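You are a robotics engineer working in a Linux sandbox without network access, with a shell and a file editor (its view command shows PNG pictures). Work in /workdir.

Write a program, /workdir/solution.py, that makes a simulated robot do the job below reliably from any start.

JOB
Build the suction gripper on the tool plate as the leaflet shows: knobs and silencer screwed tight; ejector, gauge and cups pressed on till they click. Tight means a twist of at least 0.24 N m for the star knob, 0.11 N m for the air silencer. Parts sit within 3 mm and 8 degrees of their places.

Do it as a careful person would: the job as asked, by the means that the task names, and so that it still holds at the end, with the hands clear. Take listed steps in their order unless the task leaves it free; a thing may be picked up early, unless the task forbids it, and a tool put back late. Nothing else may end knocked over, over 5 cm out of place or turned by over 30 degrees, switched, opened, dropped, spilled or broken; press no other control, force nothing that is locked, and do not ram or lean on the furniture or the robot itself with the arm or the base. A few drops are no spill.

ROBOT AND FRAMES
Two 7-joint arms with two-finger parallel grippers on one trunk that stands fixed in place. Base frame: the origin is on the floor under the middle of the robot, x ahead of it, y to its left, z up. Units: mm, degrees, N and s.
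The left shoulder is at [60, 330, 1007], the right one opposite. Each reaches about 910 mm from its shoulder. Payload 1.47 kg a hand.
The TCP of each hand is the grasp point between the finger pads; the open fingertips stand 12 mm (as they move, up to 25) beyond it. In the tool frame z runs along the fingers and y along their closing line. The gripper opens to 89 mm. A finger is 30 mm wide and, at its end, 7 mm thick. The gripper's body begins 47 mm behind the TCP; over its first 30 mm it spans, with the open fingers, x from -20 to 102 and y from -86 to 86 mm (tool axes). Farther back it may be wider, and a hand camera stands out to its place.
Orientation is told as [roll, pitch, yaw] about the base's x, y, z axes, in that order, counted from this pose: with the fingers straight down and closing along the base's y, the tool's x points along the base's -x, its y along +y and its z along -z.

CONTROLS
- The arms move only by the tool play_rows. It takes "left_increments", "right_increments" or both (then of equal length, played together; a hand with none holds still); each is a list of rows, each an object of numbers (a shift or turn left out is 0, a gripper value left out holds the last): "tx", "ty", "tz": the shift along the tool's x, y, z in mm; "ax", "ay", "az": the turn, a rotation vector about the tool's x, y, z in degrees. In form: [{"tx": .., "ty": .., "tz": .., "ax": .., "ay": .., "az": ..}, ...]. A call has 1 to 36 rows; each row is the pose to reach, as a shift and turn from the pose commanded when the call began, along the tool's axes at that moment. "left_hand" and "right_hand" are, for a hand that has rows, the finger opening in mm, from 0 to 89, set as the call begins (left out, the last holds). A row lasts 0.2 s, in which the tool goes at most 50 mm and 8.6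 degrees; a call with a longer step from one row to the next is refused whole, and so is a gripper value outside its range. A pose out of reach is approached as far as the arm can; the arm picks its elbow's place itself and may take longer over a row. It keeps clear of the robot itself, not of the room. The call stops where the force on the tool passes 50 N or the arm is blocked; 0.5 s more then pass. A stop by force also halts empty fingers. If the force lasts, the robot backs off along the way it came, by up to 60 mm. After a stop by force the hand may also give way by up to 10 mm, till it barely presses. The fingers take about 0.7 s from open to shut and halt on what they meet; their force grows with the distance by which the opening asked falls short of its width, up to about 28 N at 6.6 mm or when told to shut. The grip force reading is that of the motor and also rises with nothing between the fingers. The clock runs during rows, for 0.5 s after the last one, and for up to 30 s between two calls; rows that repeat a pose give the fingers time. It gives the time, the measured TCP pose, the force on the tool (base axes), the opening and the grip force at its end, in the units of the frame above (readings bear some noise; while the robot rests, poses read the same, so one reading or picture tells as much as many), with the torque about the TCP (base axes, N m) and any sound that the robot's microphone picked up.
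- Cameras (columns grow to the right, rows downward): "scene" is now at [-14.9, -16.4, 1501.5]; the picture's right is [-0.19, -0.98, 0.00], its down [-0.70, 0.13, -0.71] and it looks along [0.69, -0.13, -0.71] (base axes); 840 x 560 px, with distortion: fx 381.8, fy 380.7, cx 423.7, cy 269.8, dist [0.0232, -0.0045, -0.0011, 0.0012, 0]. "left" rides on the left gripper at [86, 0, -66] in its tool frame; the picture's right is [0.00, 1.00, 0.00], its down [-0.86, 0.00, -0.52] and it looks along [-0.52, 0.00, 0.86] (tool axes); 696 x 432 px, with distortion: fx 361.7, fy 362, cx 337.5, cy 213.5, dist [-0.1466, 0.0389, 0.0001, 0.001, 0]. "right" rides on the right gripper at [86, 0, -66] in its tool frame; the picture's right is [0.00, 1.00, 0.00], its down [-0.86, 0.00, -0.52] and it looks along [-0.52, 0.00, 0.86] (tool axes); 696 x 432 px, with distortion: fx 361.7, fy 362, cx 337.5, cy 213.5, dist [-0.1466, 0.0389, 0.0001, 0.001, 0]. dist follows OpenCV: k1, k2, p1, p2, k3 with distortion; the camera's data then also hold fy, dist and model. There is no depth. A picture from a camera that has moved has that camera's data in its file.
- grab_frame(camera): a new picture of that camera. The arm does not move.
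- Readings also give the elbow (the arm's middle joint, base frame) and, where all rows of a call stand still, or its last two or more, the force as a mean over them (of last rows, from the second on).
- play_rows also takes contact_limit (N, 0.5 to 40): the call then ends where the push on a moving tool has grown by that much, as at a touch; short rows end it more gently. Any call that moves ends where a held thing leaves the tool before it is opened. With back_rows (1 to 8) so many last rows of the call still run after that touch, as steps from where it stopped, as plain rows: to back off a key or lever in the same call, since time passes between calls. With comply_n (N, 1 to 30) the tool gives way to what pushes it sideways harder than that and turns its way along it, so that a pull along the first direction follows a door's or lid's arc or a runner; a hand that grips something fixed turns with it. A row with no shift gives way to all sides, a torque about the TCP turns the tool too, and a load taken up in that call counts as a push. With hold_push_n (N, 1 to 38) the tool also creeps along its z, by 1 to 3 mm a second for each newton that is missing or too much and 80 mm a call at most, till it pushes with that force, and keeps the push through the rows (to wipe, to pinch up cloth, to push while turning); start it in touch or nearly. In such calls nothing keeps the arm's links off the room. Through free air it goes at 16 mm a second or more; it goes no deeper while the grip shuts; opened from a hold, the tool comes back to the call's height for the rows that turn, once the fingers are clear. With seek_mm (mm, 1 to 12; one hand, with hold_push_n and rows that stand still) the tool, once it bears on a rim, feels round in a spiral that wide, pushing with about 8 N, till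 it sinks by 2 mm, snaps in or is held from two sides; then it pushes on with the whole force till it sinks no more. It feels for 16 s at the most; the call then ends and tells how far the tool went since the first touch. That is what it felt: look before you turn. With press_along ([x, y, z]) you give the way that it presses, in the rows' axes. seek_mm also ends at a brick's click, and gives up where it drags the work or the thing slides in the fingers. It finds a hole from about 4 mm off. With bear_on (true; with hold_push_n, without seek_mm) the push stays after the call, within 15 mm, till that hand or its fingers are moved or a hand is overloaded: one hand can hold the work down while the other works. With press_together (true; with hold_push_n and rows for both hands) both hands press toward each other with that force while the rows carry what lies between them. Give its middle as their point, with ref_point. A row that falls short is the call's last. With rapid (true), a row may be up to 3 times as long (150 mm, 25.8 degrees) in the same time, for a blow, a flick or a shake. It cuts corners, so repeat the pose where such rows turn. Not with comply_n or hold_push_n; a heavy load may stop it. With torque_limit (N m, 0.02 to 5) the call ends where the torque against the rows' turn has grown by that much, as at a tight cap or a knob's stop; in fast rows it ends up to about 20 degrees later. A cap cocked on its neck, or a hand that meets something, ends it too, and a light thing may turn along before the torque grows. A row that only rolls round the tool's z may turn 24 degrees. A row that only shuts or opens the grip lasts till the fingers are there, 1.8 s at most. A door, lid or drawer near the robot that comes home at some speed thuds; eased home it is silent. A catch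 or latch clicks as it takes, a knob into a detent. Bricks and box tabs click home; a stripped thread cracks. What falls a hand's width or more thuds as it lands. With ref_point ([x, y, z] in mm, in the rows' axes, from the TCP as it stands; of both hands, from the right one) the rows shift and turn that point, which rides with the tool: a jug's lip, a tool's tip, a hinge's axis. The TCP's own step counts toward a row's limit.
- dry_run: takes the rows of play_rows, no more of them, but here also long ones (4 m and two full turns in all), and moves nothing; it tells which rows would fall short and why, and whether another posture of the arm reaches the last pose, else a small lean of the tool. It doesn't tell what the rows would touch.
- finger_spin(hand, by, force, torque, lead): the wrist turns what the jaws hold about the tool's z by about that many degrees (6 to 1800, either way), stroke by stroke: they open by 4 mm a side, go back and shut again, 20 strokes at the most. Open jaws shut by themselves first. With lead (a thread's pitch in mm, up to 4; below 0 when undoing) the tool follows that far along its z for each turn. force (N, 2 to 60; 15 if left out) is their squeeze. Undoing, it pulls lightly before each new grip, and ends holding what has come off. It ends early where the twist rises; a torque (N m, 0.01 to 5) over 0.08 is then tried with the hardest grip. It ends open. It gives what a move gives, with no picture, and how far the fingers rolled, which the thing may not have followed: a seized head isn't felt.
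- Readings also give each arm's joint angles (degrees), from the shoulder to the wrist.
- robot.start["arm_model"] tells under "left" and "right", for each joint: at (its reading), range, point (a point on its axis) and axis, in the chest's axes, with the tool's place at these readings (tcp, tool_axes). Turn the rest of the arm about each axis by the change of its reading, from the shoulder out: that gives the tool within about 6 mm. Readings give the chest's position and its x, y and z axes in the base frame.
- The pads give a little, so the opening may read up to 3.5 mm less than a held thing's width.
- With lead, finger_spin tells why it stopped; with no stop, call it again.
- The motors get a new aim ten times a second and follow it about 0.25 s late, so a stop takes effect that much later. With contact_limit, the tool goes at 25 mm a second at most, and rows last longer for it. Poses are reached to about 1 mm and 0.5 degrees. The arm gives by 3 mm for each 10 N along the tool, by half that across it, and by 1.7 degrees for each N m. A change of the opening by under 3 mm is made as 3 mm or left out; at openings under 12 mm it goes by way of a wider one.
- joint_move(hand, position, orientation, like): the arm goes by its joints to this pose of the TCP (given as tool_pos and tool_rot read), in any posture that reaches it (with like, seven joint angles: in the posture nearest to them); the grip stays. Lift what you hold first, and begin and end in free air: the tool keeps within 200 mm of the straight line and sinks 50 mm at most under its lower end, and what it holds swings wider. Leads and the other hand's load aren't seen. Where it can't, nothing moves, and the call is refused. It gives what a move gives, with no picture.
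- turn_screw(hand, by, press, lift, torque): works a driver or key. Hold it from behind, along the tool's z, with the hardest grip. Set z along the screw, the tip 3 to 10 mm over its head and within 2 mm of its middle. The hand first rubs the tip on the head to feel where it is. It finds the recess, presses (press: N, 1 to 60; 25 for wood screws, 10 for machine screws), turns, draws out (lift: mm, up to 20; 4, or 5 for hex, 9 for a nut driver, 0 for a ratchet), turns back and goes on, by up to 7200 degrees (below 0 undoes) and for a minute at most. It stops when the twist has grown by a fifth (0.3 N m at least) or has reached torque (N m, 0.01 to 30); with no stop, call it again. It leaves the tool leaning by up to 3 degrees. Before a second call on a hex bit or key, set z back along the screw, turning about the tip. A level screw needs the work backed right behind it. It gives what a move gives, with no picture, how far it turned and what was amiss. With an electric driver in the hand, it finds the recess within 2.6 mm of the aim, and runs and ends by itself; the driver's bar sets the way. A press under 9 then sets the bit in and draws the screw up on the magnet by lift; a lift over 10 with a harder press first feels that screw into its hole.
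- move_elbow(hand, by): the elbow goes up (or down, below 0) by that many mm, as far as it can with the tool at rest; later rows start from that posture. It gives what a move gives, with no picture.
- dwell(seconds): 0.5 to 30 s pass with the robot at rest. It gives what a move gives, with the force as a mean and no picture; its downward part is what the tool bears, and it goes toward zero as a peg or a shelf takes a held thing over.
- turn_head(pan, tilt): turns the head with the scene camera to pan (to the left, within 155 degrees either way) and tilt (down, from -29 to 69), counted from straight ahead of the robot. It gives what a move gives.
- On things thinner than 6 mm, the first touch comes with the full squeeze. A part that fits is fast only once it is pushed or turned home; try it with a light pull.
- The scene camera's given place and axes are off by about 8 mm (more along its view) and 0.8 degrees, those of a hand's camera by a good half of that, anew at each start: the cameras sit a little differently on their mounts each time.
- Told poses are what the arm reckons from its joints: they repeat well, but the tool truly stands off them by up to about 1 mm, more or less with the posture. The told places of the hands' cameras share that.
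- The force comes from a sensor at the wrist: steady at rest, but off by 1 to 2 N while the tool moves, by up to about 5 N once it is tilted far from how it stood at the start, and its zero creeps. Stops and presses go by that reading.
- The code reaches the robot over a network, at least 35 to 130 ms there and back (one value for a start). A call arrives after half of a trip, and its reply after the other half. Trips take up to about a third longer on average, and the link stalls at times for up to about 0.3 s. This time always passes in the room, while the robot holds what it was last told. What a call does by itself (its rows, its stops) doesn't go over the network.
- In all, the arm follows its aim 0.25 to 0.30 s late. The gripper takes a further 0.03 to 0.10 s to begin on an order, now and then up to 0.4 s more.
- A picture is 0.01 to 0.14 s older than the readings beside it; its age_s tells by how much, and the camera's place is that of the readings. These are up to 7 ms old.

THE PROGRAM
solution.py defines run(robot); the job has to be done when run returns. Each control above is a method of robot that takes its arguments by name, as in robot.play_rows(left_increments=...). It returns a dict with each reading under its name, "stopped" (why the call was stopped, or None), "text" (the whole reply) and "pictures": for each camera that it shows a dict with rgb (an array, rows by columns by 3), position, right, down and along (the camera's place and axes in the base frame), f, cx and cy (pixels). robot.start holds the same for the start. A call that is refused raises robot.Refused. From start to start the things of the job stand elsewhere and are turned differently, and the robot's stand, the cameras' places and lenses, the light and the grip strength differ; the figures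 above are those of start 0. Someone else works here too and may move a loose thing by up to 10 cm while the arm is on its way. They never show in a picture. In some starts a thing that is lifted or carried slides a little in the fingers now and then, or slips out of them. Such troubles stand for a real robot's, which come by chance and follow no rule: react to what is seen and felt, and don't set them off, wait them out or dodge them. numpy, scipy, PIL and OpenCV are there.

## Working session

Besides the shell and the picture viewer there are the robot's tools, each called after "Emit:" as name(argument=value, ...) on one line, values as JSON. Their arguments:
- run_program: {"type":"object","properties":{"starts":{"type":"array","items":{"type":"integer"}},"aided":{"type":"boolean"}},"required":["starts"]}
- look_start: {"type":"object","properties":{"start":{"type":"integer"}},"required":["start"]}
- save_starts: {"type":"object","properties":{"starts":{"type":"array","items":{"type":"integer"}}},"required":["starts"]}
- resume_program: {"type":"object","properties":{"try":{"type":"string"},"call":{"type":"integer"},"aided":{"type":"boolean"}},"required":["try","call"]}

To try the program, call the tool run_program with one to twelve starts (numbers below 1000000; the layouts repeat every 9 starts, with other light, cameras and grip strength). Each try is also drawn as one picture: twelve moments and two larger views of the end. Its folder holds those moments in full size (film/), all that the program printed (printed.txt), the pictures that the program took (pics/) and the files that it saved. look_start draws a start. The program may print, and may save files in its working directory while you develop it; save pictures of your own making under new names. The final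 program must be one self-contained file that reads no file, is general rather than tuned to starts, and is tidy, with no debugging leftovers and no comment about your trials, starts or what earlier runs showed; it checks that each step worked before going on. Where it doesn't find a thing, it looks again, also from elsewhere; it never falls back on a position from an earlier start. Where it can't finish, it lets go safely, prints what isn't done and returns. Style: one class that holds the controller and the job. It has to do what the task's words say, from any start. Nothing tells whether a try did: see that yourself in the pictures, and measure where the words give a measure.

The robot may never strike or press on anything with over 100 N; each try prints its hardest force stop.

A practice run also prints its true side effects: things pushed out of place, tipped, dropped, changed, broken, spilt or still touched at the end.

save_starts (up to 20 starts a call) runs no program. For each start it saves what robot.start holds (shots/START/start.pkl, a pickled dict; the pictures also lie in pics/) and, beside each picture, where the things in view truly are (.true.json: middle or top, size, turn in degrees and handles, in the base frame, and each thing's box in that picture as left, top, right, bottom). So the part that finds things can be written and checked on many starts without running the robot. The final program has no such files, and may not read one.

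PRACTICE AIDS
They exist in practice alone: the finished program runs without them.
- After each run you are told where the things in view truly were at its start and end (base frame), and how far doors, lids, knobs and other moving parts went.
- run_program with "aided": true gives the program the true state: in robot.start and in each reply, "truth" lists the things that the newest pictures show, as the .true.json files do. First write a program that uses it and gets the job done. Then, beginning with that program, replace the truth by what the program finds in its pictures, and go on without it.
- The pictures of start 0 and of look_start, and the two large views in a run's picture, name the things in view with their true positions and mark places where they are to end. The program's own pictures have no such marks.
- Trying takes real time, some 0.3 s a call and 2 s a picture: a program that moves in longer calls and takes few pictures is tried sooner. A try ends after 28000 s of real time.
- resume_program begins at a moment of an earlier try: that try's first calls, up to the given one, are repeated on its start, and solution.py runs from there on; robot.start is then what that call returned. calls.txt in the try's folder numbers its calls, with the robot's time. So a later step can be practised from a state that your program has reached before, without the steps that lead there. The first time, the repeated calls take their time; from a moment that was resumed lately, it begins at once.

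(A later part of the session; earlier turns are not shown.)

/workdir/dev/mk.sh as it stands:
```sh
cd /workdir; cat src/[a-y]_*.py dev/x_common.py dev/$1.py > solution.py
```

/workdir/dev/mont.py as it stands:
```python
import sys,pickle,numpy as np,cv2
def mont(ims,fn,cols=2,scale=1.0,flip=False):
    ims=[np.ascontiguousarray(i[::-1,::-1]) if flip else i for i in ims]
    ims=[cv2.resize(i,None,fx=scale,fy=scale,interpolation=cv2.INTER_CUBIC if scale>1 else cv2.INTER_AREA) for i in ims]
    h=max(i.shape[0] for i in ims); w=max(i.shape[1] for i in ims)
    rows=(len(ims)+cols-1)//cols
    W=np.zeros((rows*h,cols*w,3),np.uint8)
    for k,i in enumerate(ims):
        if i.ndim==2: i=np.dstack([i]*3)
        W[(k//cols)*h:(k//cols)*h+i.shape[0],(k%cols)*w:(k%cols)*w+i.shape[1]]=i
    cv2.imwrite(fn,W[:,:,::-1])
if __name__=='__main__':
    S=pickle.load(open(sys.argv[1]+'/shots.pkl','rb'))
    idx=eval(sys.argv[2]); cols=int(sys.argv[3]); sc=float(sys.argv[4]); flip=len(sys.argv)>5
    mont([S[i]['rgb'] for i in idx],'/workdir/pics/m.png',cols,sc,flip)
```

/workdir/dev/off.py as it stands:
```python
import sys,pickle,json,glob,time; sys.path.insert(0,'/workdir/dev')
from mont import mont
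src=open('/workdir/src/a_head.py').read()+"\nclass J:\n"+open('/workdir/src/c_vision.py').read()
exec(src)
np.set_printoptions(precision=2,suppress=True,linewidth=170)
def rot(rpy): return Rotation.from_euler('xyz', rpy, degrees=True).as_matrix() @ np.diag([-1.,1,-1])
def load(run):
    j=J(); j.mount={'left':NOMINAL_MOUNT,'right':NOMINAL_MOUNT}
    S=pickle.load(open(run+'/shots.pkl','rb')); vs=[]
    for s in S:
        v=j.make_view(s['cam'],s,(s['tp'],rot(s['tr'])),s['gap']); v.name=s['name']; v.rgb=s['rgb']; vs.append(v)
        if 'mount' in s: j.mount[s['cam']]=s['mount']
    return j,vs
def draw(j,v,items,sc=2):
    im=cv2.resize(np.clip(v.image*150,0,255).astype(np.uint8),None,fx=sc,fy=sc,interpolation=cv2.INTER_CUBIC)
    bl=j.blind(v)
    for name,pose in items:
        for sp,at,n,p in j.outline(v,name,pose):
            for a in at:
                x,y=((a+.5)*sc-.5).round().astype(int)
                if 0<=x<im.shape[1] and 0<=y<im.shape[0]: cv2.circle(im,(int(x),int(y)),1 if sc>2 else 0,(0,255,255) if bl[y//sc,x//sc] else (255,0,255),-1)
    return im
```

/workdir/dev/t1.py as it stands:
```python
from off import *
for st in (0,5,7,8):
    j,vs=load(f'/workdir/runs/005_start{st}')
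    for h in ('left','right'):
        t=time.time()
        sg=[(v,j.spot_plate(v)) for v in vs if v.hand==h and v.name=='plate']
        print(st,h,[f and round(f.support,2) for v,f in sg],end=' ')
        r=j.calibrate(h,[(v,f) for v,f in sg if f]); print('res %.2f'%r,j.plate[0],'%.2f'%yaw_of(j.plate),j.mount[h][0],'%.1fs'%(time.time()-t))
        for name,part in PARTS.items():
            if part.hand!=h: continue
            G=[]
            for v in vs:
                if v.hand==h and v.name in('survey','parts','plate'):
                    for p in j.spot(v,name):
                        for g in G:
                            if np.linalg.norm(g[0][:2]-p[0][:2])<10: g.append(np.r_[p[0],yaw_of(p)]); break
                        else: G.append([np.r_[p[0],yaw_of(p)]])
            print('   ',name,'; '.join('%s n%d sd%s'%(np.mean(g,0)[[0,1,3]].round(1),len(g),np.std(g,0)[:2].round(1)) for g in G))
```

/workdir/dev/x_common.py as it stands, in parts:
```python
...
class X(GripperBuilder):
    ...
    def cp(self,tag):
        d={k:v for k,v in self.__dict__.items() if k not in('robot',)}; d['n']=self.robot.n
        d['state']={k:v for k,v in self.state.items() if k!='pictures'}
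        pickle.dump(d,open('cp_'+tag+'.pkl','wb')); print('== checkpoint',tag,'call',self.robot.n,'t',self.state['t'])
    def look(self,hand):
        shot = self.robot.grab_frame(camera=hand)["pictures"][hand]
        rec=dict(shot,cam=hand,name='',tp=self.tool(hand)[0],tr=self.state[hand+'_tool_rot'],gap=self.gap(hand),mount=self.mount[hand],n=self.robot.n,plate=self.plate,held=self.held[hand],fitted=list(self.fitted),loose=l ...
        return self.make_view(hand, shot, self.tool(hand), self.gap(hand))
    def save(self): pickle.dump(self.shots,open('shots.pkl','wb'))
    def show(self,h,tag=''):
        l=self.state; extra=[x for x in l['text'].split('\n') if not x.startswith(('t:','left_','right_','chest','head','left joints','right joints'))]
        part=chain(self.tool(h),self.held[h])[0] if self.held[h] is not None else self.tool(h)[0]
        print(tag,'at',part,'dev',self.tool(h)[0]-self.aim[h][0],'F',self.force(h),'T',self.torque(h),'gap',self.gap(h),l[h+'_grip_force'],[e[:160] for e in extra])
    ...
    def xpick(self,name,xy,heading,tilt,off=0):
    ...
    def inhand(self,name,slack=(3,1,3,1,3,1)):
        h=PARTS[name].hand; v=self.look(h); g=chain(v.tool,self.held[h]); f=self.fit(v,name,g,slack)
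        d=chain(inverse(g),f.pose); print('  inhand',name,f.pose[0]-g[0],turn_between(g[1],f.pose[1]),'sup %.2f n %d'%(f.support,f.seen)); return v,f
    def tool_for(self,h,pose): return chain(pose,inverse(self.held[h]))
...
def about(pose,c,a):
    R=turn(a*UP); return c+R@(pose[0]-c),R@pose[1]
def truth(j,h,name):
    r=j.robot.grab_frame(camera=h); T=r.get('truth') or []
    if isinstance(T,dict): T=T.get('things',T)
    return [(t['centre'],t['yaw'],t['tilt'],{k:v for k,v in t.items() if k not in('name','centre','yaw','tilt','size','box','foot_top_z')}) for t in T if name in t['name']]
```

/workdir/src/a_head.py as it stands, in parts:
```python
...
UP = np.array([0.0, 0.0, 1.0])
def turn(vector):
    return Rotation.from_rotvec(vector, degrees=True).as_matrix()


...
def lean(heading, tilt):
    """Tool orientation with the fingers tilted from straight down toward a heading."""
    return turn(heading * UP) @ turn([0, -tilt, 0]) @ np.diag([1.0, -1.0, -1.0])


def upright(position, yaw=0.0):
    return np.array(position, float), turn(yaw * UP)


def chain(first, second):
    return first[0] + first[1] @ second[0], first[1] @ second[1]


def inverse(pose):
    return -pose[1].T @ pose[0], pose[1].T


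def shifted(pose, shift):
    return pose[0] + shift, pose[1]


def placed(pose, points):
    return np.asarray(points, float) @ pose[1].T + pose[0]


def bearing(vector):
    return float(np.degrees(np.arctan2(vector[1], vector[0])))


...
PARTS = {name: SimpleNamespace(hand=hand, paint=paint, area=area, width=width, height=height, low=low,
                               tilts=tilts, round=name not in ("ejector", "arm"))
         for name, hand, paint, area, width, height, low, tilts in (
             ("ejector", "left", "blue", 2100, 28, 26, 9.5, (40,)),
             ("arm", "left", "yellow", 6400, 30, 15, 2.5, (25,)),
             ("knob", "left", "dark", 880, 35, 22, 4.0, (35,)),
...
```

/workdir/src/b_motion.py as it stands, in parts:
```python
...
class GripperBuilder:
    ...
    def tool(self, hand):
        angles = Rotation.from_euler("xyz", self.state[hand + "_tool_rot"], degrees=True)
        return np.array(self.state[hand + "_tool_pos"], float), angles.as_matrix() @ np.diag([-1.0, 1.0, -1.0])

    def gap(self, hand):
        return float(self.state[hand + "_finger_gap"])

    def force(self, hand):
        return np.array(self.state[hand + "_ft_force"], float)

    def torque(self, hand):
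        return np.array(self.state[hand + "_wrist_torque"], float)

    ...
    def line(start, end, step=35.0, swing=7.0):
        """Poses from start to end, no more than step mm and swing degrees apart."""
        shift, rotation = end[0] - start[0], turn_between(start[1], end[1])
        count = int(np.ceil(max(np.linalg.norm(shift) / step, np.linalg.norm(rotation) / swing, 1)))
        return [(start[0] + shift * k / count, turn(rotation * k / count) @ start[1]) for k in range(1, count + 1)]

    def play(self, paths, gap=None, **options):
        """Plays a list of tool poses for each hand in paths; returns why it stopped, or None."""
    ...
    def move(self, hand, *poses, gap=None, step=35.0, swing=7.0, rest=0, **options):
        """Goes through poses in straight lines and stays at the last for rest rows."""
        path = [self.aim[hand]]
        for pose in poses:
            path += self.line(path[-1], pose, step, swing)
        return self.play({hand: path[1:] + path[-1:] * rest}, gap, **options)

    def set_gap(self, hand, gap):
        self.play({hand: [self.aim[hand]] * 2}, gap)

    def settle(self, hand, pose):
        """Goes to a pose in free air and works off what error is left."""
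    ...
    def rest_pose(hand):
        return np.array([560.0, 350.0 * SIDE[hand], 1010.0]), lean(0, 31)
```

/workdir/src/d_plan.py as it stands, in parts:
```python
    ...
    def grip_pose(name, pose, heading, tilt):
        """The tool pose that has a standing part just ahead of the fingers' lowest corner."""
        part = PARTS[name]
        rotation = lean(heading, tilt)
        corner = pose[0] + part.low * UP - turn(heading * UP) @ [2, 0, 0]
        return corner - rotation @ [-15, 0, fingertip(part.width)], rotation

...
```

```bash
cd /workdir && cat runs/012_start0/printed.txt | cut -c1-230 | head -18
```

```text
start -38.1 [0.28 0.22 0.08 0.1  0.   0.02] mean 0.12 F [ 0.3  0.1 -3.9] 34.6 [([780.0, -20.0, 812.0], 40.0, 0, {})] []
open -38.1 [0.03 0.02 0.02 0.03 0.02 0.02] mean 0.02 F [-0.4  0.2  0. ] 45.7 [([780.0, -20.0, 812.0], 40.0, 0, {})] []
shut 5.9 [-0.06 -0.06 -0.14  0.14  0.06  0.12] mean 0.01 F [-3.4  0.6  0.9] 35.3 [([780.0, -20.0, 812.0], 40.0, 0, {})] []
[]more -0.1 [ 0.    0.06  0.14  0.15  0.12 -0.08] mean 0.06 F [ 4.4 -1.9 -0.3] 35.3 [([780.0, -20.0, 812.0], 36.0, 0, {})] []
[]more -6.0 [ 0.35  0.06  0.21  0.1  -0.1  -0.13] mean 0.08 F [ 0.3 -0.1 -0.2] 34.6 [([780.0, -20.0, 812.0], 36.0, 0, {})] []
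[]more -11.7 [0.13 0.02 0.26 0.14 0.11 0.03] mean 0.12 F [ 2.3 -1.8 -0.1] 34.6 [([780.0, -20.0, 812.0], 33.0, 0, {})] []
[]more -17.7 [0.43 0.29 0.29 0.27 0.2  0.21] mean 0.28 F [ 2.2 -1.7 -0.2] 33.8 [([780.0, -20.0, 812.0], 28.0, 0, {})] []
[]more -23.5 [ 0.63  0.41  0.16 -0.03  0.24 -0.02] mean 0.23 F [-2.4 -0.4  0.5] 34.6 [([780.0, -20.0, 812.0], 24.0, 0, {})] []
[]more -29.3 [ 0.26  0.03  0.19  0.06 -0.06  0.38] mean 0.14 F [ 4.3 -1.7  0. ] 34.9 [([780.0, -20.0, 812.0], 22.0, 0, {})] []
[]more -35.6 [0.13 0.32 0.32 0.04 0.24 0.15] mean 0.20 F [-2.5  3.1  0.2] 35.3 [([780.0, -20.0, 812.0], 21.0, 0, {})] []
[]more -41.2 [ 0.2  -0.01 -0.01 -0.04  0.1   0.35] mean 0.10 F [2.4 1.6 0.2] 35.3 [([780.0, -20.0, 812.0], 21.0, 0, {})] []
[]more -47.6 [ 0.36  0.06  0.14 -0.13 -0.02  0.19] mean 0.10 F [ 3.6  1.6 -0.2] 34.9 [([780.0, -20.0, 812.0], 21.0, 0, {})] []
[]more -53.4 [-0.13  0.    0.42 -0.11 -0.06 -0.16] mean -0.01 F [-1.8  4.6 -0.1] 34.6 [([780.0, -20.0, 812.0], 21.0, 0, {})] []
[]more -59.1 [ 0.6   0.62  0.14 -0.15  0.13  0.66] mean 0.33 F [4.4 1.6 0.1] 34.9 [([780.0, -20.0, 812.0], 20.0, 0, {})] []
[]more -65.3 [ 0.47  0.33  0.3  -0.03  0.05  0.35] mean 0.25 F [ 4.4  1.8 -0.1] 35.3 [([780.0, -20.0, 812.0], 20.0, 0, {})] []
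open -65.3 [0.06 0.08 0.06 0.08 0.07 0.08] mean 0.07 F [-0.7 -0.3  0.3] 44.6 [([780.0, -20.0, 812.0], 20.0, 0, {})] []
shut 6.3 [-0.42  0.43  0.29  0.35 -0.31  0.18] mean 0.09 F [-2.5  1.3  0.1] 34.6 [([780.0, -20.0, 812.0], 20.0, 0, {})] []
[]more 0.8 [0.26 0.41 0.14 0.46 0.26 0.16] mean 0.28 F [ 3.3 -0.2 -0.2] 34.6 [([780.0, -20.0, 812.0], 19.0, 0, {})] []
```

```bash
cd /workdir && cat > dev/x4.py <<'E'
def run(robot):
    j=X(robot,('011_start0','tight')); h='left'
    try:
        def probe(tag,k=6):
            T=[]
            for k in range(k):
                j.state=j.robot.dwell(seconds=0.5); T.append(j.torque(h)[2])
            print(tag,'%.1f'%bearing(j.tool(h)[1][:,0]),np.array(T),'mean %.2f'%np.mean(T),'F',j.force(h),j.gap(h),[t[:2] for t in truth(j,h,'knob') if t[0][0]<700],[x for x in j.state['text'].split('\n') if 'heard' in x])
        j.set_gap(h,45); j.move(h,shifted(j.aim[h],UP*100))
        j.xpick('knob',[544,388],0,35)
        c=placed(j.plate,[-70,0,26]); cur=chain(j.aim[h],j.held[h]); hd=bearing(j.aim[h][1][:,2])
        tgt=(c,turn((8-hd)*UP)@cur[1]); T=j.tool_for(h,tgt)
        j.move(h,shifted(j.aim[h],UP*130),shifted(T,UP*100),shifted(T,UP*25),rest=2)
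        j.settle(h,shifted(T,UP*8)); j.show(h,'above')
        j.move(h,shifted(j.aim[h],-UP*14),step=2,contact_limit=4); j.show(h,'touch')
        j.move(h,shifted(j.aim[h],-UP*3),rest=2); j.show(h,'push')
        a0=j.aim[h]; j.play({h:[about(a0,c,-a) for a in np.linspace(0,77,13)[1:]]}); j.move(h,shifted(j.aim[h],UP*3)); j.set_gap(h,45); j.held[h]=None
        V=(placed(j.plate,[-70,0,24+20]),lean(-30,0))
        j.move(h,shifted(j.aim[h],UP*60),shifted(V,UP*50)); j.settle(h,V); j.cp('spin')
        for k in range(4):
            j.state=j.robot.finger_spin(hand=h,by=1800,lead=1.5,torque=0.3,force=15); j.aim[h]=j.tool(h); j.show(h,'spin'); print(j.state['text'][-500:]); probe('open',2)
            if 'twist' in j.state['text'] or 'torque' in str(j.state['stopped']): break
        j.cp('spun')
        j.set_gap(h,0); probe('shut'); g0=j.aim[h]
        for a in range(4,44,4):
            j.play({h:[about(g0,c,-a+2)]+[about(g0,c,-a)]*2}); probe('more')
        j.set_gap(h,45); probe('open')
    finally: j.save()
E
sh dev/mk.sh x4
```

```text
(no output)
```

Emit:
resume_program(try="011_start0", call=242, aided=true)

```text
start 0: the program ran to its end; ended at 757 s after 137 calls; force stops 0; side effects: none; picture: runs/013_start0/film.png
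truly, at the start (base frame, mm): cup arm middle [673.0, 124.0, 778.0], turned 30.0 degrees; guide bush middle [611.0, -167.0, 748.0], turned 86.0 degrees; coil spring middle [611.0, -103.0, 753.0], turned 106.0 degrees; guide bush middle [550.0, -179.0, 748.0], turned 103.0 degrees; coil spring middle [529.0, -226.0, 753.0], turned 95.0 degrees; cup arm middle [750.0, 245.0, 778.0], turned -3.0 degrees; guide bush middle [530.0, -301.0, 748.0], turned 67.0 degrees; coil spring middle [656.0, -265.0, 753.0], turned 64.0 degrees; guide bush middle [550.0, -356.0, 748.0], turned 119.0 degrees; coil spring middle [749.0, -297.0, 753.0], turned 79.0 degrees; star knob middle [532.0, 306.0, 751.0], turned 61.0 degrees; suction cup middle [739.0, -249.0, 760.0], turned 88.0 degrees; suction cup middle [587.0, -254.0, 760.0], turned 85.0 degrees; star knob middle [544.0, 388.0, 751.0], turned 120.0 degrees; suction cup middle [700.0, -155.0, 760.0], turned 113.0 degrees; suction cup middle [719.0, -365.0, 760.0], turned 117.0 degrees
truly, at the end (base frame, mm): cup arm middle [780.0, -20.0, 823.0], turned -90.0 degrees; guide bush middle [611.0, -167.0, 748.0], turned 86.0 degrees; coil spring middle [611.0, -103.0, 753.0], turned 106.0 degrees; guide bush middle [550.0, -179.0, 748.0], turned 103.0 degrees; coil spring middle [529.0, -226.0, 753.0], turned 95.0 degrees; cup arm middle [640.0, -20.0, 823.0], turned -90.0 degrees; guide bush middle [530.0, -301.0, 748.0], turned 67.0 degrees; coil spring middle [656.0, -265.0, 753.0], turned 64.0 degrees; guide bush middle [550.0, -356.0, 748.0], turned 119.0 degrees; coil spring middle [749.0, -297.0, 753.0], turned 79.0 degrees; star knob middle [780.0, -20.0, 812.0], turned 41.0 degrees; suction cup middle [739.0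, -249.0, 760.0], turned 88.0 degrees; suction cup middle [587.0, -254.0, 760.0], turned 85.0 degrees; star knob middle [640.0, -20.0, 812.0], turned 104.0 degrees; suction cup middle [700.0, -155.0, 760.0], turned 113.0 degrees; suction cup middle [719.0, -365.0, 760.0], turned 117.0 degrees
.0, 0.0, 0.0], [0.0, 1.0, 0.0], [0.0, 0.0, 1.0]]
head pan, tilt: [-10.7, 45.1]
fingers rolled: 133.0
strokes: 3
stopped: the twist at the wrist rose to the torque asked for
open -109.6 [0.01 0.  ] mean 0.01 F [-0.2 -0.4 -0.4] 51.8 [([640.0, -20.0, 812.0], 115.0)] []
spin at [639.6 -20.2 825.7] dev [0. 0. 0.] F [-0.5  0.2 -0.3] T [-0.01 -0.09  0.  ] gap 51.1 0.0 ['fingers rolled: 0.0', 'strokes: 2', 'stopped: the twist at the wrist rose to the torque asked for']
 [0.0, 31.1, -179.9]
right_ft_force: [-0.7, 0.8, -0.1]
right_mean force: [-0.76, 0.79, -0.07]
right_wrist_torque: [-0.1, -0.08, -0.06]
right_finger_gap: 30.2
right_grip_force: 0.0
right_joint angles: [-7.0, -14.3, 4.4, 137.4, 5.5, 25.8, -6.8]
right_elbow: [38.9, -322.9, 1304.0]
chest position: [0.1, -0.2, 1007.1]
chest axes: [[1.0, 0.0, 0.0], [0.0, 1.0, 0.0], [0.0, 0.0, 1.0]]
head pan, tilt: [-10.7, 45.1]
fingers rolled: 0.0
strokes: 2
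stopped: the twist at the wrist rose to the torque asked for
open -109.7 [0. 0.] mean 0.00 F [-0.4  0.1 -0.4] 51.1 [([640.0, -20.0, 812.0], 115.0)] []
== checkpoint spun call 283 t 665.6
shut -109.7 [-0.19 -0.11 -0.11 -0.14 -0.16  0.12] mean -0.10 F [-0.4 -0.4 -0.5] 33.8 [([640.0, -20.0, 812.0], 115.0)] []
more -113.3 [0.21 0.18 0.05 0.15 0.24 0.24] mean 0.18 F [-1.   0.4 -0.6] 33.8 [([640.0, -20.0, 812.0], 113.0)] []
more -117.2 [0.36 0.26 0.2  0.15 0.09 0.15] mean 0.20 F [-0.5  1.1  1.4] 34.6 [([640.0, -20.0, 812.0], 110.0)] []
more -121.0 [0.4  0.29 0.21 0.24 0.21 0.18] mean 0.25 F [ 0.   0.1 -0.2] 34.6 [([640.0, -20.0, 812.0], 107.0)] []
more -125.0 [0.35 0.35 0.28 0.23 0.22 0.19] mean 0.27 F [-0.2  0.8 -0.4] 34.9 [([640.0, -20.0, 812.0], 105.0)] []
more -129.1 [0.37 0.25 0.2  0.15 0.15 0.16] mean 0.21 F [-0.9  3.6 -0.5] 34.9 [([640.0, -20.0, 812.0], 105.0)] []
more -133.5 [0.28 0.11 0.14 0.09 0.09 0.07] mean 0.13 F [-0.6 -0.7  0.2] 35.3 [([640.0, -20.0, 812.0], 104.0)] []
more -137.5 [ 0.17  0.16  0.11  0.04  0.   -0.05] mean 0.07 F [ 0.1  0.5 -0.4] 35.3 [([640.0, -20.0, 812.0], 104.0)] []
more -141.7 [ 0.11 -0.03 -0.01 -0.03 -0.09 -0.11] mean -0.03 F [ 0.5 -0.7 -0.3] 35.3 [([640.0, -20.0, 812.0], 104.0)] []
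more -145.8 [ 0.26  0.01 -0.04 -0.08 -0.04 -0.11] mean 0.00 F [-0.2  1.1  0.7] 34.9 [([640.0, -20.0, 812.0], 104.0)] []
more -149.6 [ 0.15  0.09 -0.01 -0.03 -0.06 -0.09] mean 0.01 F [-0.7  0.8 -0.3] 34.6 [([640.0, -20.0, 812.0], 104.0)] []
open -149.6 [ 0.    0.    0.    0.   -0.01  0.  ] mean -0.00 F [-0.1  0.3 -0.2] 45.4 [([640.0, -20.0, 812.0], 104.0)] []
```

```bash
cd /workdir && cat runs/013_start0/printed.txt | cut -c1-400 | head -50
```

```text
down at [540.3 388.8 771.6] dev [-0.34 -0.17 -0.59] F [-0.2  0.4 -0.4] T [-0.04 -0.08 -0.01] gap 49.0 0.1 []
shut at [543.93 388.88 740.22] dev [ 0.66  0.23 -0.29] F [-0.4  0.3 -0.5] T [-0.03 -0.11 -0.01] gap 34.9 28.1 []
lifted at [542.83 388.58 780.32] dev [-0.44 -0.07 -0.19] F [-0.5  0.7 -0.5] T [-0.08 -0.09 -0.04] gap 34.9 28.2 []
above at [639.84 -21.03 818.12] dev [ 0.2  -0.77  0.18] F [-0.8  0.2 -0.9] T [-0.01 -0.16 -0.01] gap 34.9 28.2 []
touch at [639.19 -20.22 808.72] dev [-0.5   0.03  0.  ] F [-0.7  0.7 -0.5] T [-0.07 -0.1  -0.01] gap 34.9 27.7 ["stopped in row 6 (left hand): the force on the tool changed by as much as was asked; the commanded pose now lies on the row's line, as far along as the tool got"]
push at [639.2  -20.26 808.72] dev [-0.5   0.03  3.  ] F [-4.9  2.9  4.3] T [-0.05 -0.03  0.  ] gap 34.9 27.7 []
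== checkpoint spin call 267 t 494.1
spin at [639.4 -20.  826.4] dev [0. 0. 0.] F [-0.3  0.2 -0.2] T [-0.01 -0.07  0.01] gap 51.8 0.1 ['fingers rolled: 1080.0', 'strokes: 7']
0]
right_tool_pos: [560.0, -349.8, 1009.3]
right_tool_rot: [0.0, 31.1, -179.9]
right_ft_force: [-0.4, 1.0, -0.3]
right_mean force: [-0.63, 0.92, -0.2]
right_wrist_torque: [-0.13, -0.08, -0.09]
right_finger_gap: 30.2
right_grip_force: 0.1
right_joint angles: [-7.0, -14.3, 4.5, 137.4, 5.5, 25.8, -6.8]
right_elbow: [38.9, -322.9, 1304.0]
chest position: [0.1, -0.2, 1007.1]
chest axes: [[1.0, 0.0, 0.0], [0.0, 1.0, 0.0], [0.0, 0.0, 1.0]]
head pan, tilt: [-10.7, 45.1]
fingers rolled: 1080.0
strokes: 7
open 150.1 [0.01 0.01] mean 0.01 F [-0.3  0.1 -0.2] 51.8 [([640.0, -20.0, 815.0], 63.0)] []
spin at [640.3 -20.3 825.3] dev [0. 0. 0.] F [-0.7  0.1 -0.2] T [ 0.   -0.12  0.01] gap 51.8 0.0 ['fingers rolled: 890.0', 'strokes: 6']
8.1]
right_tool_pos: [560.0, -349.8, 1009.3]
right_tool_rot: [0.0, 31.2, -179.9]
right_ft_force: [-0.6, 1.1, 0.0]
right_mean force: [-0.72, 0.94, 0.08]
right_wrist_torque: [-0.13, -0.07, -0.09]
right_finger_gap: 30.2
right_grip_force: 0.0
right_joint angles: [-7.0, -14.3, 4.4, 137.4, 5.5, 25.8, -6.8]
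right_elbow: [38.9, -322.9, 1304.0]
chest position: [0.1, -0.2, 1007.1]
chest axes: [[1.0, 0.0, 0.0], [0.0, 1.0, 0.0], [0.0, 0.0, 1.0]]
head pan, tilt: [-10.7, 45.1]
fingers rolled: 890.0
strokes: 6
open 160.0 [0. 0.] mean 0.00 F [-0.7  0.  -0.1] 51.8 [([640.0, -20.0, 812.0], -106.0)] []
spin at [639.6 -20.4 825.7] dev [0. 0. 0.] F [-0.4 -0.3 -0.4] T [ 0.04 -0.07  0.02] gap 51.8 0.1 ['fingers rolled: 133.0', 'strokes: 3', 'stopped: the twist at the wrist rose to the torque asked for']
[0.0, 31.1, -179.9]
right_ft_force: [-0.6, 0.8, -0.2]
right_mean force: [-0.8, 0.76, -0.09]
right_wrist_torque: [-0.1, -0.08, -0.08]
right_finger_gap: 30.2
right_grip_force: 0.0
right_joint angles: [-7.0, -14.3, 4.4, 137.4, 5.5, 25.8, -6.8]
right_elbow: [38.9, -322.9, 1304.0]
```

```bash
cd /workdir && cat > dev/x4.py <<'E'
def run(robot):
    j=X(robot,('013_start0','spin')); h='left'
    try:
        V=j.aim[h]; c=placed(j.plate,[-70,0,16]); g0=j.grip_pose('knob',upright(c),8,35)
        def yaw(): return [t[1] for t in truth(j,h,'knob') if t[0][0]<700]
        def extra(): return [x[:70] for x in j.state['text'].split('\n') if x.startswith(('heard','stopped','fingers r','strokes'))]
        for by in (1080,850):
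            j.state=j.robot.finger_spin(hand=h,by=by,lead=1.5,torque=0.3,force=15); j.aim[h]=j.tool(h); print(extra(),yaw())
        def to(p,gap=46):
            j.move(h,shifted(j.aim[h],UP*60)); 
            j.play({h:j.line(j.aim[h],(j.aim[h][0],lean(-30,0)))}); j.move(h,shifted(p,UP*50),gap=gap); j.settle(h,p)
        to(g0); j.cp('near')
        for s,lim in enumerate((0.33,)*5+(0.45,0.45)):
            now=bearing(j.aim[h][1][:,2])-8
            j.play({h:[about(g0,c,a) for a in np.linspace(now,0,12)[1:]]+[g0]}); j.set_gap(h,0); t0=j.torque(h)[2]
            r=j.play({h:[about(g0,c,-a) for a in np.linspace(0,77.1,13)[1:]]},torque_limit=lim); t1=j.torque(h)[2]; e=extra()
            j.set_gap(h,45); print(s,lim,'turned %.0f'%(8-bearing(j.tool(h)[1][:,2])),t0,t1,e,yaw())
        to(V)
        for tq in (0.24,0.3,0.35,0.4,0.45,0.5,0.6,0.8,1.2):
            j.state=j.robot.finger_spin(hand=h,by=90,lead=1.5,torque=tq,force=60); j.aim[h]=j.tool(h); print(tq,extra(),yaw())
    finally: j.save()
E
sh dev/mk.sh x4
```

```text
(no output)
```

Emit:
resume_program(try="013_start0", call=267, aided=true)

```text
start 0: the program ran to its end; ended at 821 s after 71 calls; force stops 0; side effects: none; picture: runs/014_start0/film.png
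truly, at the start (base frame, mm): cup arm middle [673.0, 124.0, 778.0], turned 30.0 degrees; guide bush middle [611.0, -167.0, 748.0], turned 86.0 degrees; coil spring middle [611.0, -103.0, 753.0], turned 106.0 degrees; guide bush middle [550.0, -179.0, 748.0], turned 103.0 degrees; coil spring middle [529.0, -226.0, 753.0], turned 95.0 degrees; cup arm middle [750.0, 245.0, 778.0], turned -3.0 degrees; guide bush middle [530.0, -301.0, 748.0], turned 67.0 degrees; coil spring middle [656.0, -265.0, 753.0], turned 64.0 degrees; guide bush middle [550.0, -356.0, 748.0], turned 119.0 degrees; coil spring middle [749.0, -297.0, 753.0], turned 79.0 degrees; star knob middle [532.0, 306.0, 751.0], turned 61.0 degrees; suction cup middle [739.0, -249.0, 760.0], turned 88.0 degrees; suction cup middle [587.0, -254.0, 760.0], turned 85.0 degrees; star knob middle [544.0, 388.0, 751.0], turned 120.0 degrees; suction cup middle [700.0, -155.0, 760.0], turned 113.0 degrees; suction cup middle [719.0, -365.0, 760.0], turned 117.0 degrees
truly, at the end (base frame, mm): cup arm middle [780.0, -20.0, 823.0], turned -90.0 degrees; guide bush middle [611.0, -167.0, 748.0], turned 86.0 degrees; coil spring middle [611.0, -103.0, 753.0], turned 106.0 degrees; guide bush middle [550.0, -179.0, 748.0], turned 103.0 degrees; coil spring middle [529.0, -226.0, 753.0], turned 95.0 degrees; cup arm middle [640.0, -20.0, 823.0], turned -90.0 degrees; guide bush middle [530.0, -301.0, 748.0], turned 67.0 degrees; coil spring middle [656.0, -265.0, 753.0], turned 64.0 degrees; guide bush middle [550.0, -356.0, 748.0], turned 119.0 degrees; coil spring middle [749.0, -297.0, 753.0], turned 79.0 degrees; star knob middle [780.0, -20.0, 812.0], turned 41.0 degrees; suction cup middle [739.0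, -249.0, 760.0], turned 88.0 degrees; suction cup middle [587.0, -254.0, 760.0], turned 85.0 degrees; star knob middle [640.0, -20.0, 812.0], turned 96.0 degrees; suction cup middle [700.0, -155.0, 760.0], turned 113.0 degrees; suction cup middle [719.0, -365.0, 760.0], turned 117.0 degrees
['fingers rolled: 1080.0', 'strokes: 7'] [63.0]
['fingers rolled: 850.0', 'strokes: 6'] [-66.0]
== checkpoint near call 278 t 632.1
0 0.33 turned 77 0.02 0.08 [] [-143.0]
1 0.33 turned 77 0.0 0.08 [] [140.0]
2 0.33 turned 23 -0.03 -0.37 ['stopped in row 5 (left hand): the torque grew by the amount asked; the'] [118.0]
3 0.33 turned 6 -0.25 0.15 ['stopped in row 3 (left hand): the torque grew by the amount asked; the'] [107.0]
4 0.33 turned 2 -0.32 -0.5 ['stopped in row 2 (left hand): the torque grew by the amount asked; the'] [109.0]
5 0.45 turned 11 0.18 -0.49 ['stopped in row 4 (left hand): the torque grew by the amount asked; the'] [103.0]
6 0.45 turned 12 -0.23 0.12 ['stopped in row 3 (left hand): the torque grew by the amount asked; the'] [103.0]
0.24 ['fingers rolled: 1.0', 'strokes: 2', 'stopped: the twist at the wrist rose to the torque asked for'] [103.0]
0.3 ['fingers rolled: 0.0', 'strokes: 2', 'stopped: the twist at the wrist rose to the torque asked for'] [102.0]
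0.35 ['fingers rolled: 1.0', 'strokes: 2', 'stopped: the twist at the wrist rose to the torque asked for'] [98.0]
0.4 ['fingers rolled: 0.0', 'strokes: 2', 'stopped: the twist at the wrist rose to the torque asked for'] [98.0]
0.45 ['fingers rolled: 1.0', 'strokes: 2', 'stopped: the twist at the wrist rose to the torque asked for'] [98.0]
0.5 ['fingers rolled: 90.0', 'strokes: 3'] [97.0]
0.6 ['fingers rolled: 0.0', 'strokes: 2', 'stopped: the twist at the wrist rose to the torque asked for'] [97.0]
0.8 ['fingers rolled: 90.0', 'strokes: 2'] [96.0]
1.2 ['fingers rolled: 90.0', 'strokes: 2'] [96.0]
```

```bash
cd /workdir/dev && python3 t1.py 2>&1 | cut -c1-330
```

```text
0 left [0.97, 1.0, 1.0, None, 1.0, 1.0, None] res 0.17 [709.68 -20.29 784.23] -0.09 [ 85.8   -0.93 -63.96] 0.4s
    ejector [710.6 352.5 -82.7] n5 sd[0.4 0.2]
    arm [673.2 123.2  29.7] n4 sd[0.3 0.8]; [749.8 245.   -3. ] n6 sd[0.3 0.5]
    knob [531.2 305.6  22.3] n3 sd[0.3 0.2]; [544.2 388.5 -21. ] n2 sd[0.2 0.2]
    silencer [896.5 300.1   0. ] n1 sd[0. 0.]
    gauge [810.3 389.8   0. ] n2 sd[0.2 0.2]
0 right [1.0, 1.0, 1.0, None, 0.99, 0.95, 1.0] res 0.13 [710.67 -20.05 785.34] 0.11 [ 91.15  -0.9  -71.56] 0.6s
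    bush [ 531.  -300.8    0. ] n2 sd[0.3 0.1]; [ 550.4 -356.     0. ] n2 sd[0.2 0.1]; [ 550.7 -178.7    0. ] n3 sd[0.2 0.2]; [ 611.8 -167.3    0. ] n6 sd[0.3 0.3]
    spring [ 530.1 -226.6    0. ] n2 sd[0.1 0.1]; [ 611.9 -102.9    0. ] n6 sd[0.4 0.3]; [ 749.5 -297.5    0. ] n5 sd[0.3 0.3]; [ 656.6 -265.5    0. ] n5 sd[0.1 0.3]
    cup [ 587.3 -254.1    0. ] n3 sd[0.2 0.4]; [ 700.1 -155.4    0. ] n8 sd[0.3 0.2]; [ 719.6 -365.     0. ] n6 sd[0.2 0.3]; [ 739.3 -248.9    0. ] n6 sd[0.2 0.2]
5 left [0.95, 1.0, 1.0, None, 1.0, 1.0, 1.0] res 0.14 [710.26 -19.59 785.13] 0.03 [ 84.85  -0.15 -67.37] 0.4s
    ejector [672.6 333.2 -55.5] n5 sd[0.2 0.3]
    arm [680.9 245.4  -3.8] n4 sd[0.1 0.3]; [675.  141.3  16.7] n3 sd[0.3 0.3]
    knob [544.5 335.7   5.1] n3 sd[0.2 0.3]; [576.5 396.6 -15.3] n2 sd[0.2 0. ]; [1128.6  -89.7   -1.2] n1 sd[0. 0.]
    silencer [869.6 244.4   0. ] n1 sd[0. 0.]
    gauge [754.9 398.6   0. ] n3 sd[0.3 0.8]
5 right [1.0, 0.99, 1.0, None, None, 0.96, None] res 0.11 [710.83 -20.06 783.98] 0.20 [ 85.44   1.45 -56.61] 0.4s
    bush [ 530.5 -284.7    0. ] n2 sd[0. 0.]; [ 572.2 -378.9    0. ] n3 sd[0.2 0.1]; [ 573.6 -273.8    0. ] n3 sd[0.  0.2]; [ 585.4 -191.6    0. ] n4 sd[0.4 0.3]
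    spring [ 629.9 -267.8    0. ] n7 sd[0.4 0.5]; [ 632.5 -430.8    0. ] n4 sd[0.5 0.9]; [ 744.3 -263.     0. ] n6 sd[0.4 0.3]; [ 563.9 -114.9    0. ] n3 sd[0.4 0.3]
    cup [ 691.4 -347.1    0. ] n6 sd[0.4 0.4]; [ 713.3 -161.5    0. ] n9 sd[0.4 0.3]; [ 766.7 -359.6    0. ] n5 sd[0.4 0.4]; [ 818.5 -121.3    0. ] n8 sd[0.5 0.2]
7 left [0.97, 1.0, 1.0, None, 0.99, 1.0, None] res 0.19 [709.14 -19.98 783.58] -0.13 [ 83.46  -1.75 -62.09] 0.4s
    ejector [687.4 339.9 -77.1] n6 sd[0.4 0.4]
    arm [695.6 241.3   1.9] n3 sd[0.3 0.2]; [718.3 121.8  18.1] n4 sd[0.3 0.4]
    knob [583.7 389.2  16.1] n3 sd[0.2 0.4]; [597.2 328.2  19.1] n3 sd[0.4 0.5]
    silencer 
    gauge [826.6 396.6   0. ] n3 sd[0.2 0.6]
7 right [1.0, 1.0, 1.0, None, 1.0, None, 1.0] res 0.15 [709.66 -19.57 784.47] -0.02 [ 82.08   0.52 -68.07] 0.4s
    bush [ 524.2 -280.6    0. ] n2 sd[0. 0.]; [ 560.1 -351.8    0. ] n2 sd[0.2 0. ]; [ 570.1 -157.     0. ] n3 sd[0.2 0.2]; [ 637.7 -168.1    0. ] n7 sd[0.3 0.5]
    spring [ 567.5 -309.7    0. ] n2 sd[0.  0.4]; [ 575.2 -204.5    0. ] n3 sd[0.1 0. ]; [ 601.6 -255.3    0. ] n4 sd[0.3 0.6]; [ 725.1 -135.8    0. ] n8 sd[0.4 0.4]
    cup [ 686.9 -273.     0. ] n5 sd[0.1 0. ]; [ 700.3 -368.     0. ] n6 sd[0.2 0.3]; [ 704.5 -202.5    0. ] n4 sd[0.1 0.1]; [ 772.8 -220.5    0. ] n6 sd[0.2 0.4]
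8 left [0.97, 0.98, 0.99, None, 0.98, None, 0.94] res 0.28 [710.55 -20.32 784.99] 0.02 [ 83.54  -0.05 -71.37] 0.4s
    ejector [674.5 354.9 -69.7] n5 sd[0.3 0.3]
    arm [701.6 242.7   2.1] n4 sd[0.1 0.2]; [687.2 135.5  15.7] n4 sd[0.2 0.5]
    knob [525.4 258.4   4.9] n2 sd[0.2 0.3]; [581.  396.7  10.4] n3 sd[0.2 0.4]
    silencer 
    gauge [885.7 260.1   0. ] n5 sd[0.6 0.3]
8 right [1.0, 0.99, 1.0, None, 1.0, None, None] res 0.15 [710.26 -19.63 784.68] 0.20 [ 81.6   -0.05 -57.12] 0.3s
    bush [ 520.8 -269.6    0. ] n2 sd[0.3 0.1]; [ 558.4 -273.1    0. ] n2 sd[0.2 0. ]; [ 687.  -364.1    0. ] n5 sd[0.1 0.2]; [ 543.2 -136.1    0. ] n2 sd[0.2 0.1]
    spring [ 522.3 -223.6    0. ] n2 sd[0.1 0. ]; [ 564.1 -337.3    0. ] n2 sd[0.2 0.1]; [ 643.4 -145.3    0. ] n7 sd[0.3 0.2]; [ 648.  -326.6    0. ] n5 sd[0.2 0.4]
    cup [ 584.8 -196.     0. ] n4 sd[0.4 0.3]; [ 690.2 -251.3    0. ] n8 sd[0.3 0.5]; [ 744.3 -143.4    0. ] n8 sd[0.3 0.3]; [ 785.5 -309.     0. ] n4 sd[0.1 0.2]
```

```bash
cd /workdir && cat >> dev/x_common.py <<'E'
def xextra(j): return [x[:70] for x in j.state['text'].split('\n') if x.startswith(('heard','stopped','fingers r','strokes'))]
def xput(j,name,c,heading,depth):
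    h=PARTS[name].hand; cur=chain(j.aim[h],j.held[h]); hd=bearing(j.aim[h][1][:,2])
    tgt=(c,turn((heading-hd)*UP)@cur[1]); T=j.tool_for(h,tgt)
    j.move(h,(np.r_[j.aim[h][0][:2],950],j.aim[h][1]),(np.r_[T[0][:2],950],T[1]),shifted(T,UP*22),rest=2); j.inhand(name,(3,1,3,1,3,0))
    j.settle(h,shifted(T,UP*6)); j.show(h,'above')
    j.move(h,shifted(j.aim[h],-UP*(6+depth)),step=3,contact_limit=4); j.show(h,'touch'); return T
def xpress(j,h,forces):
    for F in forces:
        e=j.force(h)-F*UP
        j.move(h,shifted(j.aim[h],np.clip(e*(.15,.15,.7),-4,4)),rest=2); j.show(h,'press %d'%F)
        if j.clicked and F>0: break
E
cat > dev/x5.py <<'E'
def run(robot):
    j=X(robot,('013_start0','spun')); h='left'
    try:
        j.move(h,shifted(j.aim[h],UP*110)); j.move(h,(j.aim[h][0],lean(-30,0))); j.move(h,j.rest_pose(h))
        name='silencer'
        g=j.grip_pose(name,upright([896.5,300.1,j.bench]),0,48)
        j.move(h,shifted(g,[-60,0,110]),gap=40,rest=2); j.look(h); j.move(h,shifted(g,[-20,0,50]),rest=2); j.look(h);j.settle(h,g); j.show(h,'down')
        j.set_gap(h,0); j.held[h]=chain(inverse(j.tool(h)),upright([896.5,300.1,j.bench])); j.held[h][0][1]=0; j.show(h,'shut')
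        j.move(h,shifted(g,[-20,0,50]),shifted(g,[-60,0,110]),rest=2); j.inhand(name,(3,1,3,1,3,0))
        c=placed(j.plate,[0,-25,34]); xput(j,name,c,10,10)
        j.move(h,shifted(j.aim[h],-UP*3),rest=2); j.show(h,'push')
        a0=j.aim[h]; j.play({h:[about(a0,c,-a) for a in np.linspace(0,80,13)[1:]]}); j.show(h,'first'); j.move(h,shifted(j.aim[h],UP*3)); j.set_gap(h,36); j.held[h]=None
        g0=j.grip_pose(name,upright(c-6*UP),10,35); j.move(h,about(g0,c,-80))
        for s in range(40):
            now=bearing(j.aim[h][1][:,2])-10
            j.play({h:[about(g0,c,a) for a in np.linspace(now,0,12)[1:]]+[g0]}); t=j.torque(h)[2]; j.set_gap(h,0); t0=j.torque(h)[2]
            r=j.play({h:[about(g0,c,-a) for a in np.linspace(0,80,13)[1:]]},torque_limit=0.15); t1=j.torque(h)[2]; e=xextra(j); F=j.force(h); gp=j.gap(h)
            j.set_gap(h,35); print(s,'turned %.0f'%(10-bearing(j.tool(h)[1][:,2])),t,t0,t1,F,gp,e,truth(j,h,'silencer') if r or s%4==0 else '')
            if r and s>10: break
        j.cp('seat')
    finally: j.save()
E
sh dev/mk.sh x5
```

```text
(no output)
```

Emit:
resume_program(try="013_start0", call=283, aided=true)

```text
start 0: the program ran to its end; ended at 811 s after 82 calls; force stops 0; side effects: none; picture: runs/015_start0/film.png
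truly, at the start (base frame, mm): cup arm middle [673.0, 124.0, 778.0], turned 30.0 degrees; guide bush middle [611.0, -167.0, 748.0], turned 86.0 degrees; coil spring middle [611.0, -103.0, 753.0], turned 106.0 degrees; guide bush middle [550.0, -179.0, 748.0], turned 103.0 degrees; coil spring middle [529.0, -226.0, 753.0], turned 95.0 degrees; cup arm middle [750.0, 245.0, 778.0], turned -3.0 degrees; guide bush middle [530.0, -301.0, 748.0], turned 67.0 degrees; coil spring middle [656.0, -265.0, 753.0], turned 64.0 degrees; guide bush middle [550.0, -356.0, 748.0], turned 119.0 degrees; coil spring middle [749.0, -297.0, 753.0], turned 79.0 degrees; star knob middle [532.0, 306.0, 751.0], turned 61.0 degrees; suction cup middle [739.0, -249.0, 760.0], turned 88.0 degrees; suction cup middle [587.0, -254.0, 760.0], turned 85.0 degrees; star knob middle [544.0, 388.0, 751.0], turned 120.0 degrees; suction cup middle [700.0, -155.0, 760.0], turned 113.0 degrees; suction cup middle [719.0, -365.0, 760.0], turned 117.0 degrees
truly, at the end (base frame, mm): cup arm middle [780.0, -20.0, 823.0], turned -90.0 degrees; guide bush middle [611.0, -167.0, 748.0], turned 86.0 degrees; coil spring middle [611.0, -103.0, 753.0], turned 106.0 degrees; guide bush middle [550.0, -179.0, 748.0], turned 103.0 degrees; coil spring middle [529.0, -226.0, 753.0], turned 95.0 degrees; cup arm middle [640.0, -20.0, 823.0], turned -90.0 degrees; guide bush middle [530.0, -301.0, 748.0], turned 67.0 degrees; coil spring middle [656.0, -265.0, 753.0], turned 64.0 degrees; guide bush middle [550.0, -356.0, 748.0], turned 119.0 degrees; coil spring middle [749.0, -297.0, 753.0], turned 79.0 degrees; star knob middle [780.0, -20.0, 812.0], turned 41.0 degrees; suction cup middle [739.0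, -249.0, 760.0], turned 88.0 degrees; suction cup middle [587.0, -254.0, 760.0], turned 85.0 degrees; star knob middle [640.0, -20.0, 812.0], turned 115.0 degrees; suction cup middle [700.0, -155.0, 760.0], turned 113.0 degrees; suction cup middle [719.0, -365.0, 760.0], turned 117.0 degrees
down at [886.6 300.3 778.6] dev [-0.55  0.68 -0.63] F [-0.2  0.7 -0.7] T [-0.05 -0.13 -0.07] gap 40.0 0.1 []
shut at [896.5  300.39 739.94] dev [-0.45  0.78 -0.53] F [-0.2  0.6 -0.4] T [-0.04 -0.11 -0.05] gap 24.8 28.0 []
  inhand silencer [-0.27 -0.02  2.28] [ 0.04 -0.16  0.  ] sup 0.94 n 54
  inhand silencer [ 0.03  0.01 -2.47] [-0.01  0.01 -0.  ] sup 0.70 n 56
above at [709.23 -44.41 824.94] dev [-0.07 -0.04 -0.32] F [-0.5  0.1 -1. ] T [ 0.01 -0.14 -0.01] gap 24.8 27.5 []
touch at [709.64 -44.73 816.14] dev [ 0.33 -0.34  0.  ] F [-0.2  0.5 -0.2] T [ 0.01 -0.15 -0.07] gap 24.8 27.8 ["stopped in row 5 (left hand): the force on the tool changed by as much as was asked; the commanded pose now lies on the row's line, as far along as the tool got"]
push at [709.63 -44.71 816.04] dev [ 0.33 -0.34  2.9 ] F [-2.2  1.6  3.6] T [ 0.05 -0.1  -0.07] gap 24.8 28.0 []
first at [709.55 -45.25 815.95] dev [-0.56 -0.44  2.8 ] F [-0.8  0.   3.6] T [-0.06  0.15  0.03] gap 24.8 28.1 []
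0 turned 80 -0.06 -0.05 0.03 [0.1 0.7 1.9] 24.8 [] []
1 turned 80 -0.08 -0.05 0.01 [-0.8  0.9 -0.2] 24.8 [] 
2 turned 80 -0.06 -0.05 0.0 [-1.   0.6 -0.2] 24.8 [] 
3 turned 80 -0.04 -0.04 0.01 [-1.4  0.  -0.2] 24.8 [] 
4 turned 80 -0.03 -0.09 0.02 [-0.3  1.1  0. ] 24.8 [] []
5 turned 80 -0.05 -0.03 0.06 [-0.2 -0.8 -0.1] 24.8 [] 
6 turned 80 -0.07 -0.08 0.04 [-0.9  0.   0.5] 24.8 [] 
7 turned 80 -0.06 -0.07 0.03 [-1.6  0.6 -0.1] 24.8 [] 
8 turned 80 -0.05 -0.09 0.04 [-1.1  0.6  0. ] 24.8 [] []
9 turned 80 -0.05 -0.06 0.04 [-1.   0.4  0.2] 24.8 [] 
10 turned 80 -0.07 -0.04 0.06 [-0.7  1.2  0.3] 24.8 [] 
11 turned 80 -0.05 -0.04 0.02 [-0.6  1.2  0.3] 24.5 [] 
12 turned 35 -0.05 -0.05 -0.21 [-0.3  1.1  0.5] 24.8 ['stopped in row 7 (left hand): the torque grew by the amount asked; the'] []
== checkpoint seat call 365 t 811.3
```

```bash
cd /workdir && cat runs/015_start0/printed.txt | cut -c1-200 | head -22;  python3 dev/mont.py runs/015_start0 "[0,1,2,3]" 2 1
```

```text
down at [886.6 300.3 778.6] dev [-0.55  0.68 -0.63] F [-0.2  0.7 -0.7] T [-0.05 -0.13 -0.07] gap 40.0 0.1 []
shut at [896.5  300.39 739.94] dev [-0.45  0.78 -0.53] F [-0.2  0.6 -0.4] T [-0.04 -0.11 -0.05] gap 24.8 28.0 []
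  inhand silencer [-0.27 -0.02  2.28] [ 0.04 -0.16  0.  ] sup 0.94 n 54
  inhand silencer [ 0.03  0.01 -2.47] [-0.01  0.01 -0.  ] sup 0.70 n 56
above at [709.23 -44.41 824.94] dev [-0.07 -0.04 -0.32] F [-0.5  0.1 -1. ] T [ 0.01 -0.14 -0.01] gap 24.8 27.5 []
touch at [709.64 -44.73 816.14] dev [ 0.33 -0.34  0.  ] F [-0.2  0.5 -0.2] T [ 0.01 -0.15 -0.07] gap 24.8 27.8 ["stopped in row 5 (left hand): the force on the tool changed by as much as was asked; th
push at [709.63 -44.71 816.04] dev [ 0.33 -0.34  2.9 ] F [-2.2  1.6  3.6] T [ 0.05 -0.1  -0.07] gap 24.8 28.0 []
first at [709.55 -45.25 815.95] dev [-0.56 -0.44  2.8 ] F [-0.8  0.   3.6] T [-0.06  0.15  0.03] gap 24.8 28.1 []
0 turned 80 -0.06 -0.05 0.03 [0.1 0.7 1.9] 24.8 [] []
1 turned 80 -0.08 -0.05 0.01 [-0.8  0.9 -0.2] 24.8 [] 
2 turned 80 -0.06 -0.05 0.0 [-1.   0.6 -0.2] 24.8 [] 
3 turned 80 -0.04 -0.04 0.01 [-1.4  0.  -0.2] 24.8 [] 
4 turned 80 -0.03 -0.09 0.02 [-0.3  1.1  0. ] 24.8 [] []
5 turned 80 -0.05 -0.03 0.06 [-0.2 -0.8 -0.1] 24.8 [] 
6 turned 80 -0.07 -0.08 0.04 [-0.9  0.   0.5] 24.8 [] 
7 turned 80 -0.06 -0.07 0.03 [-1.6  0.6 -0.1] 24.8 [] 
8 turned 80 -0.05 -0.09 0.04 [-1.1  0.6  0. ] 24.8 [] []
9 turned 80 -0.05 -0.06 0.04 [-1.   0.4  0.2] 24.8 [] 
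10 turned 80 -0.07 -0.04 0.06 [-0.7  1.2  0.3] 24.8 [] 
11 turned 80 -0.05 -0.04 0.02 [-0.6  1.2  0.3] 24.5 [] 
12 turned 35 -0.05 -0.05 -0.21 [-0.3  1.1  0.5] 24.8 ['stopped in row 7 (left hand): the torque grew by the amount asked; the'] []
== checkpoint seat call 365 t 811.3
```

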